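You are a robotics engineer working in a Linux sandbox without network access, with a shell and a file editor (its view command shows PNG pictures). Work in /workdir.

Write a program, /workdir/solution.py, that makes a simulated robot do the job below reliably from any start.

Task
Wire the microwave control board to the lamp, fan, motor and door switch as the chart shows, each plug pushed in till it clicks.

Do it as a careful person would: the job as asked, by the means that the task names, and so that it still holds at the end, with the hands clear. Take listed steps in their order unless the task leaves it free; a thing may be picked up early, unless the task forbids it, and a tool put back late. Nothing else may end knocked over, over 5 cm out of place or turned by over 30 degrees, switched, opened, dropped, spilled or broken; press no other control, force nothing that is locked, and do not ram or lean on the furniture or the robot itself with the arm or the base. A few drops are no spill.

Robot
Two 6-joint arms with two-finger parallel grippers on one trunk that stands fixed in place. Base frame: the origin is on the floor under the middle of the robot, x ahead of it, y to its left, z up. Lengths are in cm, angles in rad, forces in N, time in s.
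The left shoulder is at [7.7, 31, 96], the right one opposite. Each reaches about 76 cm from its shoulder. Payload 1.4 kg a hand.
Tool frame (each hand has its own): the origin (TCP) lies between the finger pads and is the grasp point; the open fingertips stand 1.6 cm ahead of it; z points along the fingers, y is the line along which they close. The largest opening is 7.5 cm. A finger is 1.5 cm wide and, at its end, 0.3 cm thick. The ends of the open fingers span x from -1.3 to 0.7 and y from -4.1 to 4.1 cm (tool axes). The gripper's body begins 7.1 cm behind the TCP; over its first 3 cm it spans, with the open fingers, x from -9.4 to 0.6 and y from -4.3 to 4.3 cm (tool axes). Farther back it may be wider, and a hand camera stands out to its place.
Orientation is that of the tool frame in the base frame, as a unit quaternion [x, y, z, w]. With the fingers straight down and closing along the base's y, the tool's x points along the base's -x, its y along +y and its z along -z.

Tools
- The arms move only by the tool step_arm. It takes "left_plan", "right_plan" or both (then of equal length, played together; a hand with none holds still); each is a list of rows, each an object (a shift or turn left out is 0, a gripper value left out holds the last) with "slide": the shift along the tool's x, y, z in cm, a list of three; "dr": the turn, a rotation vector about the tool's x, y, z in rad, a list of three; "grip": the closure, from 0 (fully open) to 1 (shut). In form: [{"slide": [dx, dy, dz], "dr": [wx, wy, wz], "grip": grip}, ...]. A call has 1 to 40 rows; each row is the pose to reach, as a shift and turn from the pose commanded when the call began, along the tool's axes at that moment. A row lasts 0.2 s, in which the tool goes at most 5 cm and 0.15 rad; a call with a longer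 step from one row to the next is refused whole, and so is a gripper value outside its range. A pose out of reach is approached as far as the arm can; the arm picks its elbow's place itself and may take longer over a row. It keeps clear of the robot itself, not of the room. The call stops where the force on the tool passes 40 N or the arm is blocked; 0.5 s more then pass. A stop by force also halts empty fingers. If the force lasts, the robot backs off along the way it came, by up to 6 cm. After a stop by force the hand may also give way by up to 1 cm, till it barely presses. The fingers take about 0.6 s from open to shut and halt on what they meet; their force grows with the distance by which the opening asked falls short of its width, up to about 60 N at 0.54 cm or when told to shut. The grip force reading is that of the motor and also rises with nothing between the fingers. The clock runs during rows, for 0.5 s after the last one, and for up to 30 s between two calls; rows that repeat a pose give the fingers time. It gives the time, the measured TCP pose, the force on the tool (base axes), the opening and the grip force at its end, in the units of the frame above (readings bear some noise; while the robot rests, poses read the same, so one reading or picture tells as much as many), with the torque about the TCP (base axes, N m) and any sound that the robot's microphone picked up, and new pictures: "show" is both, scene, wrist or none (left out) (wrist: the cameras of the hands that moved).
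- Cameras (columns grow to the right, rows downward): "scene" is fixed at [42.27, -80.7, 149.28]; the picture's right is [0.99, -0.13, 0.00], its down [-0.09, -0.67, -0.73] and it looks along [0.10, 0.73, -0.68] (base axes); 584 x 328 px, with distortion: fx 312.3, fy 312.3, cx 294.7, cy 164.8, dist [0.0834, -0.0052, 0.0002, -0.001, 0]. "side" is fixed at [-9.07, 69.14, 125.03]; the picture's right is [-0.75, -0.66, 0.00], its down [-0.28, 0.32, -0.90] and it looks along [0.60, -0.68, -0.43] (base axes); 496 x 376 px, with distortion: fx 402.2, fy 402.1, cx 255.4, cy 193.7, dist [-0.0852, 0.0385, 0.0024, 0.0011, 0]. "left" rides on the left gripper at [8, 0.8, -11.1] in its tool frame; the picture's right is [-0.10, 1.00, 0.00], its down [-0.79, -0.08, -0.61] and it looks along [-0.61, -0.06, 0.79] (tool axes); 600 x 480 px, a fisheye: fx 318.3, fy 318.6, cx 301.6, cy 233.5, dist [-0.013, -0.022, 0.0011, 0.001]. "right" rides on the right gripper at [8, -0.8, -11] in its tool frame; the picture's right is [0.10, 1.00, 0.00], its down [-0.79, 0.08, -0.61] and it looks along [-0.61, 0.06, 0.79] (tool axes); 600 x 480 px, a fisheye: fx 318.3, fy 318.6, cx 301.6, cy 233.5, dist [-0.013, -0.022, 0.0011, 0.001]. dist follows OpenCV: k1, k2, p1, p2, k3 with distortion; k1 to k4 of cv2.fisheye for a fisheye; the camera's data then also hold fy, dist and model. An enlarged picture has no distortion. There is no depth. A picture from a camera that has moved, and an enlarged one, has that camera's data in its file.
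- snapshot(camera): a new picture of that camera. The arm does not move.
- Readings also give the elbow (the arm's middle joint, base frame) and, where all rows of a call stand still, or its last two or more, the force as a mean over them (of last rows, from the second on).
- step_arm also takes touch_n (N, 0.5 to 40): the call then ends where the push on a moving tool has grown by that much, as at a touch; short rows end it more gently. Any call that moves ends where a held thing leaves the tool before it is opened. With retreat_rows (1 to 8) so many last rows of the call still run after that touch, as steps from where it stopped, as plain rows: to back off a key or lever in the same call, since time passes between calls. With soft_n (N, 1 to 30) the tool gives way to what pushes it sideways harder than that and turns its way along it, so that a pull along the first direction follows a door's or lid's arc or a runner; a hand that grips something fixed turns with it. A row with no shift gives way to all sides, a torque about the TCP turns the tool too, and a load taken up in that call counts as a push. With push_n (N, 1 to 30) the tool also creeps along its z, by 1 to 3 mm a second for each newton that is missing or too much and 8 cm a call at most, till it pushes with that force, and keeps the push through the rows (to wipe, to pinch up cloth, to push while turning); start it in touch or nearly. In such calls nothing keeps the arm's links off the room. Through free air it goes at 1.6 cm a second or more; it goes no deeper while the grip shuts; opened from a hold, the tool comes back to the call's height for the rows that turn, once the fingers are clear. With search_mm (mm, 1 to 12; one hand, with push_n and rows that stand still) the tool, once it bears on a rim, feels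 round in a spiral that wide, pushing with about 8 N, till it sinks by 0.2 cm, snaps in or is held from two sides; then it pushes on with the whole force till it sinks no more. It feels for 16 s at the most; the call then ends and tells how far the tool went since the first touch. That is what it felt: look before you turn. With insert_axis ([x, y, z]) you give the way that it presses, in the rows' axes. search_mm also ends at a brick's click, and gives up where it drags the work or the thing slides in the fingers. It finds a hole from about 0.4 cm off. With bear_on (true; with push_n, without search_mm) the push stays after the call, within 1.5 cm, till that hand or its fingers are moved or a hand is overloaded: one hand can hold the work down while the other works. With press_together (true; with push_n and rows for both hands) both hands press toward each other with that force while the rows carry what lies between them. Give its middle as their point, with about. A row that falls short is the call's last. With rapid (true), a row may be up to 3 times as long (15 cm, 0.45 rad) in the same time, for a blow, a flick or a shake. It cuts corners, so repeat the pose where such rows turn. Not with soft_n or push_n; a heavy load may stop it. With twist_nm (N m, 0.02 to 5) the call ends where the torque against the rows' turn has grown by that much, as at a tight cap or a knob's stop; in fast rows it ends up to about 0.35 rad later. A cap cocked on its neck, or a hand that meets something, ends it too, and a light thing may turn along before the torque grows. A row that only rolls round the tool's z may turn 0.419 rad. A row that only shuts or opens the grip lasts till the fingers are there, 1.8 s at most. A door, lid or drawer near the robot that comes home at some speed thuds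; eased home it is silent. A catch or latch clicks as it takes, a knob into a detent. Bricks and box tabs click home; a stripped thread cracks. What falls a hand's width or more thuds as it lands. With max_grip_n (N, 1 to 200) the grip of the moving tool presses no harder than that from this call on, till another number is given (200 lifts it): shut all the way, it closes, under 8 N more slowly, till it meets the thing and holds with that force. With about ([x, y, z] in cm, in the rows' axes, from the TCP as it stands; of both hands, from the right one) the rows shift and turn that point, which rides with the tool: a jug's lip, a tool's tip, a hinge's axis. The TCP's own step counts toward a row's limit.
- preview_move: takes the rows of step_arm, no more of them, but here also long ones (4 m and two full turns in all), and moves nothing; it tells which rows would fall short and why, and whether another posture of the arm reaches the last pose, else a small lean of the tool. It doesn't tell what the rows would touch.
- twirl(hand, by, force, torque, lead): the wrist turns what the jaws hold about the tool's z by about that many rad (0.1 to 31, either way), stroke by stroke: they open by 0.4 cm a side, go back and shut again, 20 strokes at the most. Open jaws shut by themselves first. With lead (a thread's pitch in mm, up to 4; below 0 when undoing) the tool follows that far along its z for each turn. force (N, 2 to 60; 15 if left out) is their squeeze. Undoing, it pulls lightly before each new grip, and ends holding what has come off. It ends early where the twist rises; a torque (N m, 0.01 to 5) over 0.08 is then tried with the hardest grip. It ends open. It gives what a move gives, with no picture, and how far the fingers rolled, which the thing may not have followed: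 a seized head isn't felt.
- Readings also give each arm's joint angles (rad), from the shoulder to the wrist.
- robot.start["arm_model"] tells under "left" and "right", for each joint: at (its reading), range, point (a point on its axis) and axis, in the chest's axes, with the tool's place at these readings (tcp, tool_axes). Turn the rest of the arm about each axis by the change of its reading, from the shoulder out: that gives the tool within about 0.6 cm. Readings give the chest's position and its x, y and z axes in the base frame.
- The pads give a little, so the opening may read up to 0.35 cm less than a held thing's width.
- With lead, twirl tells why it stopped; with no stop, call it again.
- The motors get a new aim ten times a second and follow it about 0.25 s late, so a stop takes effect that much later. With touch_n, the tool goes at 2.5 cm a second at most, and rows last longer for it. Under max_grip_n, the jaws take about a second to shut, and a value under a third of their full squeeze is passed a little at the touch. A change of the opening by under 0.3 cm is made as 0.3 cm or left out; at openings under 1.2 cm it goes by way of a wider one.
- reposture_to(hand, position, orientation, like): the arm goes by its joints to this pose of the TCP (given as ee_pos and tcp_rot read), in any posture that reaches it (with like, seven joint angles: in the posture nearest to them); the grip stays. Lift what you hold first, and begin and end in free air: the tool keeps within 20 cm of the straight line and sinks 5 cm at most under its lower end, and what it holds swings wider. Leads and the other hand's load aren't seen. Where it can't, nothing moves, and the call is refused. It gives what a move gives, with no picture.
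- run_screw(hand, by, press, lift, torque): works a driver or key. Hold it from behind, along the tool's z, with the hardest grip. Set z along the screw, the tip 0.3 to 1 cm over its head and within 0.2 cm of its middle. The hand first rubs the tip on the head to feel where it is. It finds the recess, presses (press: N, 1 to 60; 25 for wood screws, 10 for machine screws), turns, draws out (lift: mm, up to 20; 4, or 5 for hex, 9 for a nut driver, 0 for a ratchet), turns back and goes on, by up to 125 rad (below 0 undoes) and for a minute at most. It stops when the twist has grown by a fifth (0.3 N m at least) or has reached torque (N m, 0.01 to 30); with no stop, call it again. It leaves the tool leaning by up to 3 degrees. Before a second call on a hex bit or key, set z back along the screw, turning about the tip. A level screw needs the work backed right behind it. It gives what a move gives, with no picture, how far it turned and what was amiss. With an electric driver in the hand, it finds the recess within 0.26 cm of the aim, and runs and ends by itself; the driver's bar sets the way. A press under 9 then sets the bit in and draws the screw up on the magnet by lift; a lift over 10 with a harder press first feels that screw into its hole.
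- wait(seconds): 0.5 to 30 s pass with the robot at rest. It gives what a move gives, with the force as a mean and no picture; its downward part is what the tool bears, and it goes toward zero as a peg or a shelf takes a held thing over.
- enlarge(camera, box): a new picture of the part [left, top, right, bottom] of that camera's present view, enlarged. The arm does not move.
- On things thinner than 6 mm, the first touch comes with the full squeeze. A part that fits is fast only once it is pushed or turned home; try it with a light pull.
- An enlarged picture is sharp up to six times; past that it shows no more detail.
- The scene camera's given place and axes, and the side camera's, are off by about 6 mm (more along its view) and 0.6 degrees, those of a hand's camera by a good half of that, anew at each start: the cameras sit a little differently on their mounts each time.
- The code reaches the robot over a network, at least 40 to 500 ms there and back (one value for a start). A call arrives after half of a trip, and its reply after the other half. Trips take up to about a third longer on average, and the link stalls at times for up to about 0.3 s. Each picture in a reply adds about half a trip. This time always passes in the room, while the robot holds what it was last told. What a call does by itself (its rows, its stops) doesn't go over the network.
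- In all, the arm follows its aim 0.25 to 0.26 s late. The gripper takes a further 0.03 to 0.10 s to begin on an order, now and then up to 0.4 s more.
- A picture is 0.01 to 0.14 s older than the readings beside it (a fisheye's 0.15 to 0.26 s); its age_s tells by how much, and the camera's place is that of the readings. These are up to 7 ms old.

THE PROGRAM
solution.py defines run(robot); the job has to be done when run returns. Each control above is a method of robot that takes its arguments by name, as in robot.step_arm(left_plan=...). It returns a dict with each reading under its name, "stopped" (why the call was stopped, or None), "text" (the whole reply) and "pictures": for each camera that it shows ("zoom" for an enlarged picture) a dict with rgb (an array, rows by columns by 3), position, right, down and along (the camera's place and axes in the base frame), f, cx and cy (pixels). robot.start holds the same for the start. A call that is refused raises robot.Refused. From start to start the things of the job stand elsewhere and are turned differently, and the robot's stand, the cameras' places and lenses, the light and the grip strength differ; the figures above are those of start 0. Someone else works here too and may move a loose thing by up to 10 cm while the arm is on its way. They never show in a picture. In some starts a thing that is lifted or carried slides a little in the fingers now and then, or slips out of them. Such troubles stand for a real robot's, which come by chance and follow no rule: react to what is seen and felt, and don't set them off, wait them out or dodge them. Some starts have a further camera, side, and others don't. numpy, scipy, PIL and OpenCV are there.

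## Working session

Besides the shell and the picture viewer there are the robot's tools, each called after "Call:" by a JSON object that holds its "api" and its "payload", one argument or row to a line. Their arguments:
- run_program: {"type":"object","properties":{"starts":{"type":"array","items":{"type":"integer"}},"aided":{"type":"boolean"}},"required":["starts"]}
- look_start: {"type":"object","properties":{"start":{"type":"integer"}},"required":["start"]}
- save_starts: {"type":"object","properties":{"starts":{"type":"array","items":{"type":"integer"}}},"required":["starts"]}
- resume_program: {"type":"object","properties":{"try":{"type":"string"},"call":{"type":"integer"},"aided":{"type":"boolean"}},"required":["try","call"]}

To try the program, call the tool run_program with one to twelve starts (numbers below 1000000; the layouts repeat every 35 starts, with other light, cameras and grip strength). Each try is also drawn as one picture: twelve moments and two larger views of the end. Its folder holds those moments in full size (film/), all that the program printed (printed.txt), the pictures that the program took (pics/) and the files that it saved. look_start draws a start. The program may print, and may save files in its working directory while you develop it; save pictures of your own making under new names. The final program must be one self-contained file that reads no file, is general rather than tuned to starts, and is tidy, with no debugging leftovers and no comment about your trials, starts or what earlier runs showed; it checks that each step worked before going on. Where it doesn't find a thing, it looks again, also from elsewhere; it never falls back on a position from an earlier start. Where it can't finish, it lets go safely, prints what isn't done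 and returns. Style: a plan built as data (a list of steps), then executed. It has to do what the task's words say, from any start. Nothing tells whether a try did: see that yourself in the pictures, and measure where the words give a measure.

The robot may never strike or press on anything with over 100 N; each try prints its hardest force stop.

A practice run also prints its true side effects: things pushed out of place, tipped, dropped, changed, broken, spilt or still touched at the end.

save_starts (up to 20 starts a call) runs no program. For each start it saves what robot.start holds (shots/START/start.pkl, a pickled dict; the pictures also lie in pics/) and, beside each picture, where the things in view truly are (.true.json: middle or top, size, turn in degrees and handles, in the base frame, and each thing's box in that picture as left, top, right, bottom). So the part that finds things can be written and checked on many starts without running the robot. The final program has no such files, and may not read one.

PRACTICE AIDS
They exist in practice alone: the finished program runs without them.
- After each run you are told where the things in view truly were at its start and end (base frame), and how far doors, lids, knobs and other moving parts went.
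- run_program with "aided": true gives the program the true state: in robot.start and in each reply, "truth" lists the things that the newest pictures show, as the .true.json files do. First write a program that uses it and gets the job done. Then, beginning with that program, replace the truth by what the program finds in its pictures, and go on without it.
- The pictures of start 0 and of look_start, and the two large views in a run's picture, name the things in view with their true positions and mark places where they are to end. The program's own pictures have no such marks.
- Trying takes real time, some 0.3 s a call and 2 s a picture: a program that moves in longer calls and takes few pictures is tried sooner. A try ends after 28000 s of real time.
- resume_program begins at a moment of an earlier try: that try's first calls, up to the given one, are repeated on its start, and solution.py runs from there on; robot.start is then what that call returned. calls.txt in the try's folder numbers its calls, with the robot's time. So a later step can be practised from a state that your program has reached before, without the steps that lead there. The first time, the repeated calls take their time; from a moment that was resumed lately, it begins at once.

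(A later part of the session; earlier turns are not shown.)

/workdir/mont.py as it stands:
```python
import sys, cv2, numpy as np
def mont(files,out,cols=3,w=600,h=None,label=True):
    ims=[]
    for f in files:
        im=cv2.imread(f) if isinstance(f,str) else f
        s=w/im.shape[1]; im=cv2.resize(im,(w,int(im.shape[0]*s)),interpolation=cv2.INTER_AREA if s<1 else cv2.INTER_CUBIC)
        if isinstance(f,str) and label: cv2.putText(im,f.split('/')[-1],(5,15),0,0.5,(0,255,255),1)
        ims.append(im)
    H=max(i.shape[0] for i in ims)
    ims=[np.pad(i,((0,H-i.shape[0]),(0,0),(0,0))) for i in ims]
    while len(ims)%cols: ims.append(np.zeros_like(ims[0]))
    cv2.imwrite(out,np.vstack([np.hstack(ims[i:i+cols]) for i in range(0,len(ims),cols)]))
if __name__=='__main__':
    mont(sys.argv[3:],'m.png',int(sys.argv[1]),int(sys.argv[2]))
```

```bash
cd /workdir && for s in 7 14 23 13 32 16 24 30; do echo "## $s"; grep '  free\| slide\| hoist \|!!\|\*\*\|==\|entang' runs/034_start$s/log.txt | sed -E 's/np.float64//g; s/array//g; s/([0-9]\.[0-9])[0-9]+/\1/g; s/ +/ /g;s/; the commanded.*//' | cut -c1-200; done; grep 'haul\|slide\|\*\*' runs/034_start7/log.txt | sed -E 's/ +/ /g' | head -28; python3 mont.py 4 450 runs/034_start{7,13,16,24,30,32}/s00[12]_hang.jpg 2>&1 | tail -1
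```

```text
## 7
 19 free ['yellow'] {'yellow': -10.3} 0.0
 25 slide -14.3 0.4 2.3 [-0.6 -0.9 2.3]
 36 ** step_arm stopped in row 3 (left hand): the arm was blocked
 41 !! yellow harness: the load doesn't follow
 47 free ['yellow'] {'yellow': -10.7} -0.7
 53 slide -14.5 0.4 2.3 [-0.7 0.6 1.9]
 63 ** step_arm stopped in row 3 (left hand): the arm was blocked
 68 !! yellow harness: the load doesn't follow
 74 free ['yellow'] {'yellow': -11.4} -2.1
 80 slide -14.2 0.4 2.3 [0.5 0.6 3.4]
 89 ** step_arm stopped in row 3 (left hand): the arm was blocked
 94 !! yellow harness: the load doesn't follow
 100 free ['yellow'] {'yellow': -12.0} -3.0
 106 slide -14.3 0.4 2.3 [0.1 0.2 3.3]
 118 ** step_arm stopped in row 3 (left hand): the arm was blocked
 123 !! yellow harness: the load doesn't follow
 125 free [] {'yellow': -12.0} -4.7
 125 hoist yellow [52.4 19.2 39.3 ] [-0. -8.6 -0. ] to [34. 44. 46.9] 16.5 plugs to [50.4 49.0]
 145 free [] {'yellow': 11.0} -5.0
 151 slide 5.0 0.4 2.3 [-0.3 -0.8 3.1]
 177 == yellow [(([ 44.7, 38.4, -48.2 ]), ([-0., 0.])), (([43.2, 50.5, 5.8 ]), ([90., 11.]))]
 178 == blue [(([70.6, 42.6, 21.1 ]), ([1., 0.]))]
## 14
 19 free ['yellow'] {'yellow': -7.1} 0.0
 25 slide -11.1 0.4 2.3 [-0.3 -0.1 2.8 ]
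 39 ** step_arm stopped in row 3 (left hand): the arm was blocked
 44 !! yellow harness: the load doesn't follow
 50 free ['yellow'] {'yellow': -7.6} -1.2
 56 slide -11.0 0.4 2.3 [-0.5 0.4 1.6]
 70 ** step_arm stopped in row 3 (left hand): the arm was blocked
 75 !! yellow harness: the load doesn't follow
 78 free ['yellow'] {'yellow': -8.5} -2.9
 84 slide -10.5 0.4 2.3 [-0.4 -1.3 3.5]
 108 ** step_arm stopped in row 3 (left hand): the arm was blocked
 113 !! yellow harness: the load doesn't follow
 118 free [] {'yellow': -9.3} -13.7
 118 hoist yellow [53.8 20.0 72.9 ] [-0. -8.6 -0. ] to [46. 32. 73.7] 17.8 plugs to [62.4 37.0]
 135 free [] {'yellow': -0.8} -13.7
 135 hoist yellow [43.3 31.3 33.2 ] [-0. -8.6 -0. ] to [46. 32. 40.1] 15.7 plugs to [62.4 37.0]
 138 !! yellow harness: the lead isn't where it was
 143 free [] {'yellow': -0.8} -13.7
 143 hoist yellow [43.4 31.4 31.7 ] [-0. -8.6 -0. ] to [46. 32. 38.9] 15.7 plugs to [62.4 37.0]
 146 !! yellow harness: the lead isn't where it was
 153 == yellow [(([55.0, 40.2, -5. ]), ([73., 1.])), (([ 57.9 , 26.7, -35.8 ]), ([89., 1.]))]
 155 == blue [(([ 45.8 , 41.6, -36. ]), ([-1., 0.])), (([ 42.8, 37.6, -36. ]), ([-1., 0.]))]
## 23
 20 hoist yellow [ 48.8 19.5 -106.3 ] [ 1.3 -8.5 17.2] to [ 34. 40. -106.8] 18.5 plugs to [51.2 40. ]
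 38 == yellow [(([65.2, 19.7, -6.8 ]), ([1., 1.]))]
 40 == blue [(([67.9, 30.8, 18.8 ]), ([1., 1.])), (([66.3, 35.4 , 18.6 ]), ([1., 1.]))]
## 13
 26 free ['green'] {'green': 0.4} 0.0
 32 slide 3.6 0.4 2.3 [-0.3 -0.6 2.9]
 44 ** step_arm stopped in row 3 (right hand): the arm was blocked
 49 !! green harness: the load doesn't follow
 55 free ['green'] {'green': -0.0} 0.3
 61 slide 3.6 0.4 2.3 [ 0.6 -0.0 3.2]
 72 ** step_arm stopped in row 3 (right hand): the arm was blocked
 77 !! green harness: the load doesn't follow
 82 free [] {'green': -0.6} 1.0
 82 hoist green [ 44.8 -17.7 -91.4 ] [-0. -8.6 -0. ] to [ 34. -28. -92.5] 18.4 plugs to [ 50.4 -33.0]
 100 free [] {'green': 7.9} 1.0
 104 == green [(([ 38.6, -35.3, 7.9 ]), ([-63., 1.])), (([ 41.9, -24.0, 24.2 ]), ([-89., 2.]))]
 106 == red [(([ 66.5, -33.3, -39.2 ]), ([1., 1.])), (([ 69.6, -29.7, -39.7 ]), ([0., 1.]))]
## 32
 21 entangled {'yellow': 0, 'blue': 0} {'yellow': 10.0, 'blue': 2.1}
 21 hoist blue [44.7 30.0 88.9 ] [-0. -8.6 -0. ] to [48. 36. 75.8] 18.5 plugs to [62.2 26.2]
 40 entangled {'yellow': 0, 'blue': 0} {'yellow': 6.4, 'blue': 2.6}
 40 hoist blue [46.6 34.1 79.2 ] [-0. -8.6 -0. ] to [48. 36. 68.9] 18.6 plugs to [62.2 26.2]
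 58 entangled {'yellow': 0, 'blue': 0} {'yellow': 5.6, 'blue': 1.8}
 58 hoist blue [45.1 35.9 73.5 ] [-0. -8.6 -0. ] to [48. 36. 70.4] 18.5 plugs to [62.2 26.2]
 76 == yellow [(([48.7, 21.9, 37. ]), ([ 1., -1.])), (([45.8, 25.9, 37.6 ]), ([ 0., -1.]))]
 78 == blue [(([55.6, 33.9, 61.9 ]), ([ 0., -0.])), (([53.3, 27.5, 37.1 ]), ([-0., 4.]))]
 82 free ['green'] {'green': 0.2} 0.0
 88 slide 3.8 0.4 2.3 [-0.1 -1.0 2.4]
 101 ** step_arm stopped in row 3 (right hand): the arm was blocked
 106 !! green harness: the load doesn't follow
 111 free [] {'green': -0.6} 2.8
 111 hoist green [ 43.6 -31.1 -102. ] [-0. -8.6 -0. ] to [ 34. -38. -77.2] 18.7 plugs to [ 51.2 -38. ]
 127 free [] {'green': 1.1} 3.1
 127 hoist green [ 34.6 -41.7 -32.9 ] [-0. -8.6 -0. ] to [ 34. -38. -54.4] 11.7 plugs to [ 51.2 -38. ]
 144 free [] {'green': -0.7} 3.1
 144 hoist green [ 34.3 -37.7 -44.9 ] [-0. -8.6 -0. ] to [ 34. -38. -45.4] 11.3 plugs to [ 51.2 -38. ]
 160 free [] {'green': -0.4} 3.2
 160 hoist green [ 34.5 -37.7 -41.6 ] [-0. -8.6 -0. ] to [ 34. -38. -43.7] 10.9 plugs to [ 51.2 -38. ]
 176 free [] {'green': -0.0} 3.2
 176 hoist green [ 34.4 -37.5 -42.1 ] [-0. -8.6 -0. ] to [ 34. -38. -41.6] 11.3 plugs to [ 51.2 -38. ]
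 194 == green [(([ 44.4, -40.1, 13.1 ]), ([2., 1.])), (([ 44.4, -35.3, -51.8 ]), ([-1., 1.]))]
 196 == red [(([ 53.2, -43.1, 21.3 ]), ([0., 1.])), (([ 55.0, -47.6, 20.8 ]), ([-0., 1.]))]
## 16
 25 entangled {'green': 0, 'red': 4} {'green': 1.4, 'red': 4.2}
 25 hoist green [ 43.1 -47.5 -41.3 ] [-0. -8.6 -0. ] to [ 36. -56. -65.] 16.9 plugs to [ 53.2 -56. ]
 47 == green [(([ 50.4, -60.4, -28.9 ]), ([2., 1.])), (([ 46.7, -50.1, -46.1 ]), ([1., 1.]))]
 49 == red [(([ 50.8, -49.5, -30.4 ]), ([2., 1.])), (([ 53.1, -45.4, -25.9 ]), ([-0., 1.]))]
## 24
 20 entangled {'yellow': 1, 'blue': 1} {'yellow': 10.7, 'blue': 4.2}
 20 hoist blue [42.1 38.8 73.9 ] [-0. -8.6 -0. ] to [42. 48. 29.2] 16.9 plugs to [58.4 42.9]
 37 entangled {'yellow': 0, 'blue': 0} {'yellow': 1.2, 'blue': 7.6}
 37 hoist yellow [ 39.7 44.3 -81.8 ] [-0. -8.6 -0. ] to [ 38. 34. -40.] 17.9 plugs to [55.2 34. ]
 57 == yellow [(([51.3, 28.0, 10.4 ]), ([-89., 5.])), (([45.4, 38.2, 67.5 ]), ([-90., 0.]))]
 59 == blue [(([ 54.7, 50.8, -17.4 ]), ([ 1., -0.])), (([ 49.5, 44.3, -72.1 ]), ([ 1., -3.]))]
 65 entangled {'green': 0, 'red': 2} {'green': 1.3, 'red': 4.9}
 65 hoist green [ 38.0 -32.0 -33.8 ] [-0. -8.6 -0. ] to [ 42. -50. -25.6] 17.3 plugs to [ 58.4 -44.9]
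 85 == green [(([ 56.6, -50.9, 45.5 ]), ([-1., -1.])), (([ 51.2, -45.8, 109.3 ]), ([ 0., -1.]))]
 87 == red [(([ 48.9, -33.5, -16.5 ]), ([-1., 1.])), (([ 47.3, -38.0, -18.7 ]), ([0., 1.]))]
## 30
 27 entangled {'green': 0, 'red': 0} {'green': 9.9, 'red': 1.4}
 27 hoist red [ 52.0 -34.0 -93. ] [-0. -8.6 -0. ] to [ 44. -44. -100.6] 18.3 plugs to [ 60.4 -38.9]
 49 == green [(([ 55.2, -24.6, -9.6 ]), ([-1., 1.])), (([ 54.4, -29.4, -9.2 ]), ([-2., 1.]))]
 51 == red [(([ 55.1, -44.8, -81.5 ]), ([-0., -1.])), (([ 59.4, -32.1, 0.5 ]), ([-0., 0.]))]
 25 slide -14.3 0.44 2.38 [-0.68 -0.97 2.38]
 26 haul [0. 0. 0.] [ 1.1 0.3 -0.3] [-0. 0.08 0.93] [-1.1 -1. -3.9] 2.38
 27 haul [-0. 0.15 1.86] [ 1. 0.3 -0.4] [-0. 0.08 0.8 ] [ 1.7 1.2 -11.7] 2.38
 28 haul [-0. 0.3 3.46] [ 1. 0.1 -0.4] [-0.01 0.03 0.76] [ 1.9 -0.1 -11.5] 2.38
 29 haul [-0.03 0.35 4.99] [ 1.8 1.2 -1.3] [0.37 0.06 1.66] [ 0.8 1.1 -14.2] 2.38
 30 haul [0.72 0.48 8.31] [ 1.5 1.7 -1.4] [0.4 0.09 1.41] [ 1.6 0.1 -16.7] 2.38
 31 haul [ 1.52 0.66 11.12] [ 0.8 0.8 -1.1] [0.18 0.01 0.87] [ 1.5 -1. -16.4] 2.38
 32 haul [ 1.88 0.69 12.86] [ 0.7 0.5 -0.8] [ 0.01 -0.06 0.66] [ -1. -0.9 -17.5] 2.38
 33 haul [ 1.9 0.57 14.18] [-1.1 0.5 -0.1] [-0.09 -2.06 -0.14] [ -3.2 8.1 -13.5] 2.41
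 34 haul [ 1.72 -3.56 13.9 ] [-1.5 1. -0.6] [ 0.28 -1.71 -0.15] [ -2.5 11.1 -12.5] 2.41
 35 haul [ 2.28 -6.98 13.6 ] [-1.5 1.2 -0.7] [ 0.33 -1.56 -0.16] [ -2.1 12.4 -11.8] 2.41
 36 ** step_arm stopped in row 3 (left hand): the arm was blocked; the commanded pose is now the measured one 
 53 slide -14.5 0.44 2.38 [-0.79 0.61 1.95]
 54 haul [0. 0. 0.] [ 1.2 0.2 -0.3] [-0.01 0.02 0.92] [ 1.1 0.6 -4.6] 2.38
 55 haul [-0.01 0.03 1.85] [ 1. 0.3 -0.3] [-0.02 0.02 0.76] [ 1.7 0.2 -9.3] 2.38
 56 haul [-0.04 0.06 3.37] [ 1.8 1.3 -1.6] [0.41 0.03 1.67] [ 1.4 0.8 -13.5] 2.38
 57 haul [0.79 0.13 6.71] [ 1.5 1.7 -1.8] [0.53 0.11 1.47] [ 0.4 1.4 -14.6] 2.38
 58 haul [1.85 0.36 9.66] [ 1. 1.4 -1.2] [0.16 0.04 0.9 ] [ 0.8 0.1 -15.4] 2.38
 59 haul [ 2.18 0.45 11.46] [ 1. 0.8 -0.9] [-0.03 -0.03 0.69] [ 1.5 -1. -15.8] 2.38
 60 haul [ 2.12 0.4 12.85] [-1.7 0.7 -0.4] [ 0.22 -2.09 -0.13] [ -3.7 8.9 -11.6] 2.41
 61 haul [ 2.57 -3.78 12.59] [-1.7 1.2 -0.7] [ 0.36 -1.82 -0.2 ] [ -3.9 11.1 -11.5] 2.41
 62 haul [ 3.3 -7.42 12.19] [-1.6 1.3 -0.8] [ 0.42 -1.51 -0.22] [-5.6 13.2 -9.3] 2.45
 63 ** step_arm stopped in row 3 (left hand): the arm was blocked; the commanded pose is now the measured one 
 80 slide -14.2 0.44 2.38 [0.56 0.67 3.42]
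 81 haul [0. 0. 0.] [ 1.2 0.1 -0.6] [ 0.01 -0.15 0.94] [ 1.5 0.9 -6.2] 2.38
 82 haul [ 0.02 -0.31 1.88] [ 0.8 0.4 -0.5] [ 0.02 -0.09 0.76] [ 0. 1.6 -10.4] 2.38
 83 haul [ 0.06 -0.5 3.39] [ 1. 1.9 -1.8] [0.66 0.08 1.65] [ 0. 2. -13.2] 2.38
 84 haul [ 1.38 -0.34 6.7 ] [ 0.9 2.1 -2. ] [0.65 0.06 1.35] [ 0.4 1.6 -15.3] 2.38
```

View /workdir/m.png

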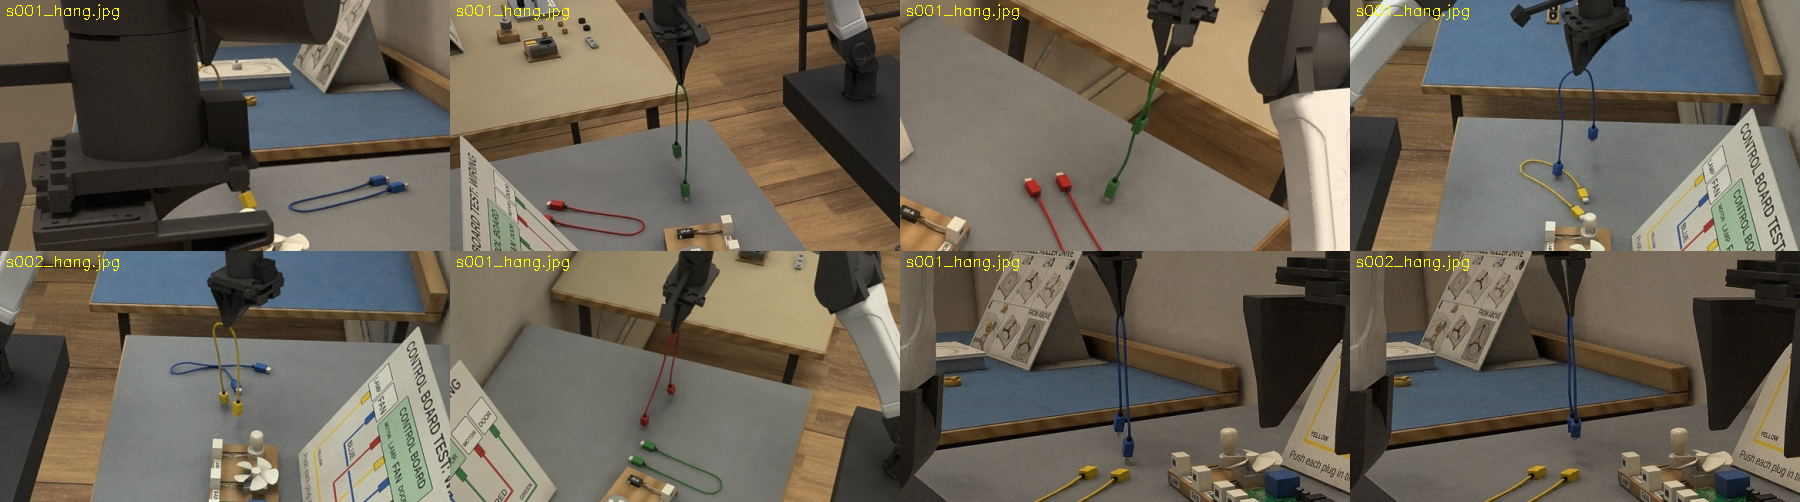

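```bash
cd /workdir; wc -l src/*.py; cat src/d_plan.py; cat build.sh
```

```text
  452 src/a_vision.py
  265 src/b_hand.py
  831 src/c_job.py
   39 src/d_plan.py
 1587 total


# ---------------------------------------------------------------- the plan

# Each harness on the chart, with the socket of its part and its socket on the board.
CHART = dict(yellow=(0, 3), blue=(1, 4), red=(6, 2), green=(7, 5))
SURVEY = [(name, dict(side=side)) for side in ("right", "left") for name in ("prepare", "separate")]


def wiring_plan(job):
    """The steps that wire the board and then go over every socket once more. The side whose hand has the longer
    way goes first, while the bench in front of the rig is free, and on each side the nearer harness."""
    first = "right" if job.rig[1, 3] > 0 else "left"
    found = {colour: job.found.get(colour, ("left" if CHART[colour][0] < 4 else "right", 99)) for colour in CHART}
    order = sorted(CHART, key=lambda colour: (found[colour][0] != first, found[colour][1]))
    steps = []
    for colour in order:
        harness = dict(colour=colour, side=found[colour][0])
        steps += [("free", harness), *(("connect", dict(harness, socket=socket)) for socket in CHART[colour])]
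    connections = [step for step in steps if step[0] == "connect"]
    return steps + sorted(connections, key=lambda step: step[1]["socket"], reverse=first == "left")


def execute(job, steps):
    for name, arguments in steps:
        try:
            getattr(job, name)(**arguments)
        except job.faults as fault:
            print("not done:", fault)


def run(robot):
    job = Wiring(robot)
    execute(job, SURVEY)
    if job.rig is None:
        print("not done: the rig wasn't found, so nothing is wired")
    else:
        execute(job, wiring_plan(job))
    execute(job, [("park", {})])
#!/bin/bash
# build.sh            -> a b c d + dbg.py
# build.sh final      -> without debug lines
# build.sh FILE       -> a b c d + dbg.py + FILE (defines experiment(robot))
cd /workdir
if [ "$1" = final ]; then cat src/[a-d]_*.py | grep -v '#D$' > solution.py
else cat src/[a-d]_*.py dbg.py $1 > solution.py; fi
python3 -c "import ast;ast.parse(open('/workdir/solution.py').read())" && wc -l solution.py
```

```bash
cd /workdir; cat src/b_hand.py
```

```text
# ---------------------------------------------------------------- the arms

JOINTS = [0, 1, 3, 4, 5, 6]                                    # the six joints among the seven readings
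SLACK = np.array([5.5, 20, 11, 12, 9, 8]) / 1000               # how far friction lets each joint trail its aim
STIFFNESS = np.array([80, 75, 75, 15, 12.5, 15]) * 100.0       # N cm per rad
WEIGHTS = np.array([1, 1, 1, 20, 20, 20.0])                    # how a miss in turn counts against one in place
DOWN = turn(y=np.pi)                                           # fingers down, closing along y
OPEN = 7.5


class Trouble(Exception):
    """A step did not work out."""


def facing(x, y, z, yaw=0.0, pitch=0.0):
    """A tool pose with the fingers down, tilted forward by pitch and turned by yaw."""
    return level(x, y, z, yaw) @ turn(y=-pitch) @ DOWN


class Arm:
    """One arm, led by its joints so that their friction and give can be allowed for."""

    def __init__(self, robot, side):
        self.robot, self.side, self.sign = robot, side, 1 if side == "left" else -1
        model, chest = robot.start["arm_model"][side], np.array([0, 0, robot.start["chest position"][2]])
        self.zero, self.limits = np.array(model["at"])[JOINTS], np.array(model["range"])[JOINTS]
        self.points, self.axes = np.array(model["point"])[JOINTS] + chest, unit(np.array(model["axis"])[JOINTS])
        self.tool = pose(Rotation.from_matrix(np.array(model["tool_axes"]).T).as_matrix(), model["tcp"] + chest)
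        self.tilt, self.rise = np.zeros(3), 0.0                # how the hand truly lies against its readings
        self.aim, self.clicks = self.zero.copy(), 0
        self.read(robot.start)

    def read(self, reply):
        self.reply = reply
        self.clicks += bool(re.search(r"heard:.*(snap|click)", reply["text"]))
        self.width = reply[self.side + "_width"]
        self.force = np.array(reply.get(self.side + "_mean force", reply[self.side + "_contact_force"]))
        q = np.array(reply[self.side + "_joint angles"])[JOINTS]
        T, J = self.forward(q)
        self.reading = pose(T[:3, :3], reply[self.side + "_ee_pos"])
        self.q = q + self.joint_step(J, self.reading, T, 3.0)
        return reply

    def forward(self, q):
        """The tool's pose at these joint angles, and its Jacobian."""
        R, t, axes, points = np.eye(3), np.zeros(3), [], []
        for axis, point, Ri in zip(self.axes, self.points, rot(self.axes * (q - self.zero)[:, None])):
            axes.append(R @ axis)
            points.append(R @ point + t)
            R, t = R @ Ri, t + R @ (point - Ri @ point)
        T = pose(R, t) @ self.tool
        return T, np.vstack([np.cross(axes, T[:3, 3] - points).T, np.transpose(axes)])

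    @staticmethod
    def joint_step(J, goal, T, damping):
        miss, J = np.r_[goal[:3, 3] - T[:3, 3], rotvec(goal[:3, :3] @ T[:3, :3].T)] * WEIGHTS, J * WEIGHTS[:, None]
        return np.linalg.solve(J.T @ J + damping * np.eye(6), J.T @ miss)

    def corrected(self, T, way=1):
        """The true pose for a reading (way 1), or the reading for a true pose (way -1)."""
        azimuth = np.arctan2(T[1, 3] - self.points[0, 1], T[0, 3] - self.points[0, 0])
        return pose(rot(rot([0, 0, azimuth]) @ self.tilt * way) @ T[:3, :3], T[:3, 3] + [0, 0, self.rise * way])

    @property
    def pose(self):
        return self.corrected(self.reading)

    def solve(self, T, q=None, margin=0.03, bend=0.55):
        """The joint angles that come nearest to a tool pose, that far inside the joints' ranges and with the elbow
        that much bent, and by how much they miss it."""
        goal = self.corrected(T, -1)
        if q is None:
            azimuth = np.arctan2(T[1, 3] - self.points[0, 1], T[0, 3] - self.points[0, 0])
            roll = (azimuth - np.arctan2(-T[0, 1], T[1, 1]) + np.pi) % (2 * np.pi) - np.pi
            q = np.array([azimuth, 0.7, 1.3, 0.8, np.pi / 2, roll])
        low, high = self.limits[:, 0] + margin, self.limits[:, 1] - margin
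        low[2] = bend
        for _ in range(20):
            q = np.clip(q, low, high)
            now, J = self.forward(q)
            step = self.joint_step(J, goal, now, 0.2)
            step = self.joint_step(J * ~((q <= low) & (step < 0) | (q >= high) & (step > 0)), goal, now, 0.2)
            if np.abs(step).max() < 1e-5:
                break
            q = q + step * min(1.0, 0.4 / np.abs(step).max())
        return np.clip(q, low, high), norm(untwist(inv(now) @ goal) * WEIGHTS)

    def reaches(self, T):
        """Whether the arm takes that pose with ease."""
        return norm(T[:3, 3] - self.points[0]) < 76 and self.solve(T, margin=0.1, bend=0.85)[1] < 0.05

    def nearest(self, T, q):
        """The joint angles for a pose, or for one close to it where it is just out of reach."""
        q, miss = self.solve(T, q)
        if miss > 8:
            raise Trouble(f"the {self.side} arm can't reach there")
        return q

    def play(self, aims, width=None):
        """Send joint aims as rows, cut to the rows' limits, with the fingers going to that opening. Gives why the
        arm was stopped, if it was."""
        rows, grip = [], {} if width is None else dict(grip=1 - width / OPEN)
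        for aim in aims:
            last = rows[-1] if rows else self.aim
            step = untwist(inv(self.forward(last)[0]) @ self.forward(aim)[0])
            count = int(max(norm(step[:3]) / 4.5, norm(step[3:]) / 0.135)) + 1
            rows += [last + (aim - last) * (i + 1) / count for i in range(count)]
        for first in range(0, len(rows), 40):
            origin, part = inv(self.forward(self.aim)[0]), rows[first:first + 40]
            steps = [untwist(origin @ self.forward(aim)[0]).tolist() for aim in part]
            plan = [dict(slide=s[:3], dr=s[3:], **grip) for s in steps]
            stopped = self.read(self.robot.step_arm(**{self.side + "_plan": plan}))["stopped"]
            self.aim = part[-1]
            if stopped:
                self.anchor()
                return stopped
        return None

    def anchor(self):
        """Aim the motors afresh at where the arm is. Rows count from their aim, which a stop or a detour changes."""
        self.aim, T = self.q.copy(), self.forward(self.q)[0]
        self.read(self.robot.reposture_to(hand=self.side, position=T[:3, 3].tolist(), like=np.insert(self.q, 2, 0).tolist(),
                                          orientation=Rotation.from_matrix(T[:3, :3]).as_quat().tolist()))

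    def route(self, goals, stride=3.0):
        """The joint angles along straight ways through the goals."""
        way, last = [self.q], self.pose
        for goal in goals:
            step = untwist(inv(last) @ goal)
            count = int(max(norm(step[:3]) / stride, norm(step[3:]) / (0.04 * stride))) + 1
            for i in range(count):
                way.append(self.nearest(blend(last, goal, (i + 1) / count), way[-1]))
            last = goal
        return way

    def follow(self, way, width=None):
        """Go along joint angles, with each aim ahead by its joint's slack, easing into the last one."""
        way = [*way[:-1], *(way[-1] + (way[-2] - way[-1]) * share for share in (0.4, 0.1, 0))]
        aims, lead, last = [], self.aim - self.q, way[0]
        for q in way[1:]:
            moving = np.abs(q - last) > 0.0012
            lead, last = np.where(moving, SLACK * np.sign(q - last), lead), np.where(moving, q, last)
            aims.append(q + lead)
        return self.play(aims + aims[-1:] * 2, width)

    def move(self, *goals, stride=3.0, width=None, free=False):
        """Go straight through the goals. A move through free air also shows whether the aims are still known."""
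        way = self.route(goals, stride)
        stopped = self.follow(way, width)
        if stopped:
            raise Trouble(f"the {self.side} arm {stopped}")
        if free and (np.abs(self.q - way[-1]) > 0.012 + SLACK).any():
            log('  resync', (1000 * (self.q - way[-1])).round()) #D
            self.anchor()

    def settle(self, goal, within=0.07, loose=(0, 0, 0), tries=5):
        """Go to a pose and nudge the joints until the readings agree with it, less so along the loose direction.
        Shoulder and elbow move in jerks, so the last bit is left to the other joints."""
        self.move(goal, stride=1.5)
        weigh = np.diag([1, 1, 1, 2.0, 2.0, 2.0])
        weigh[:3, :3] -= 0.7 * np.outer(loose, loose)
        for _ in range(tries):
            now, J = self.pose, weigh @ self.forward(self.q)[1]
            miss = weigh @ np.r_[goal[:3, 3] - now[:3, 3], rotvec(goal[:3, :3] @ now[:3, :3].T)]
            if norm(miss) < within:
                break
            for used in ([0, 3, 4, 5], [0, 1, 3, 4, 5], [0, 1, 2, 3, 4, 5]):
                step = np.zeros(6)
                step[used] = np.linalg.solve(J[:, used].T @ J[:, used] + 0.05 * np.eye(len(used)), J[:, used].T @ miss)
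                if norm(miss - J @ step) < 0.8 * within:
                    break
            way, lead = np.sign(step), self.aim - self.q
            lead = way * np.maximum(0.7 * SLACK + np.abs(step), way * lead + np.minimum(np.abs(step), 0.004))
            self.play([np.where(np.abs(step) * norm(J, axis=0) > 0.25 * within, self.q + lead, self.aim)])
        self.nudges = _ #D

    def pressing(self, q, forces):
        """The aims that lie so far off the joint angles q that the soft joints press with these forces."""
        leads = np.array(forces) @ self.forward(q)[1][:3] / STIFFNESS
        return q + leads + 0.8 * np.clip(1.5 * leads, -SLACK, SLACK)

    def push(self, q, forces):
        self.play(self.pressing(q, forces))

    def haul(self, goals):
        """Take a heavy load through the goals, pressing ever harder while the hand falls short."""
        force = np.zeros(3)
        for goal in goals:
            for _ in range(6):
                if self.play(np.linspace(self.aim, self.pressing(self.nearest(goal, self.q), force), 4)[1:]):
                    raise Trouble("the load doesn't follow")
                miss = goal[:3, 3] - self.pose[:3, 3]
                log('  haul', force, show(inv(goal) @ self.pose)[3:], miss, self.force, self.width) #D
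                force = np.clip(force + 2 * miss, -20, 20)
                if norm(miss) < 0.8:
                    break

    def relax(self):
        """Ease off whatever force the arm exerts."""
        self.play(np.linspace(self.aim, self.q, 4)[1:])

    def grip(self, width):
        self.play([self.aim] * 3, width)


class Hand(Arm):
    """An arm with its camera."""

    def __init__(self, robot, side):
        super().__init__(robot, side)
        self.view = View(robot.start["pictures"][side])
        self.mount = inv(self.reading) @ self.view.given

    @property
    def camera(self):
        return self.pose @ self.mount

    @property
    def hidden(self):
        return behind_gripper(self.mount, self.width)

    def look(self):
        self.view = View(self.robot.snapshot(camera=self.side)["pictures"][self.side])
        return self.view

    def zoom(self, points, least=100):
        """An enlarged picture that holds these points (base frame)."""
        uv = self.view.project(apply(inv(self.camera), points))
        half = min(max(least, *np.ptp(uv, axis=0)) / 2, 200)
        middle = np.clip((uv.min(axis=0) + uv.max(axis=0)) / 2, half, self.view.size - half)
        box = np.r_[middle - half, middle + half].round().astype(int).tolist()
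        return View(self.robot.enlarge(camera=self.side, box=box)["pictures"]["zoom"], self.view.grey)

    def learn(self, T, height, tilt=1.0):
        """Correct the readings by a thing at T in the camera that is known to lie level at that height."""
        azimuth = np.arctan2(self.reading[1, 3] - self.points[0, 1], self.reading[0, 3] - self.points[0, 0])
        self.tilt = self.tilt + tilt * rot([0, 0, -azimuth]) @ np.cross((self.camera @ T)[:3, 2], [0, 0, 1])
        self.rise += height - (self.camera @ T)[2, 3]
        return upright(self.camera @ T)

    def calibrate(self):
        """Find where the camera truly sits on the hand from the two open fingertips, seen against the bench."""
        tips = np.array([[0.62, side * (self.width / 2 + 0.13), 1.6] for side in (-1, 1)])
        view = self.zoom(apply(self.pose, np.r_[tips + [0, -0.8, 0], tips + [0, 0.8, 0]]))
        rays = []
        for u, v in view.project(apply(inv(self.mount), tips)).astype(int):
            top, left = max(v - 55, 0), max(u - 45, 0)
            patch = view.tone[top:v + 55, left:u + 45]
            low, high = np.percentile(patch[..., 0], (3, 60))
            dark = (patch[..., 0] < (low + high) / 2) & (norm(patch[..., 1:], axis=2) < 0.25)
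            _, labels, stats, _ = cv2.connectedComponentsWithStats(dark.astype(np.uint8))
            if high - low < 0.15 or len(stats) < 2:
                return False
            rows, columns = np.nonzero(labels == 1 + stats[1:, cv2.CC_STAT_AREA].argmax())
            rays.append(view.ray([left + columns[rows <= rows.min() + 4].mean(), top + rows.min()]))
        rays = np.array(rays) @ self.mount[:3, :3].T
        across = [np.eye(3) - np.outer(ray, ray) for ray in rays]
        eye = np.linalg.solve(sum(across), sum(A @ tip for A, tip in zip(across, tips)))
        log(self.side, 'mount', self.mount[:3, 3], eye) #D
        if norm(eye - self.mount[:3, 3]) > 1.3:
            return False
        self.mount[:3, 3] = eye
        return True
```

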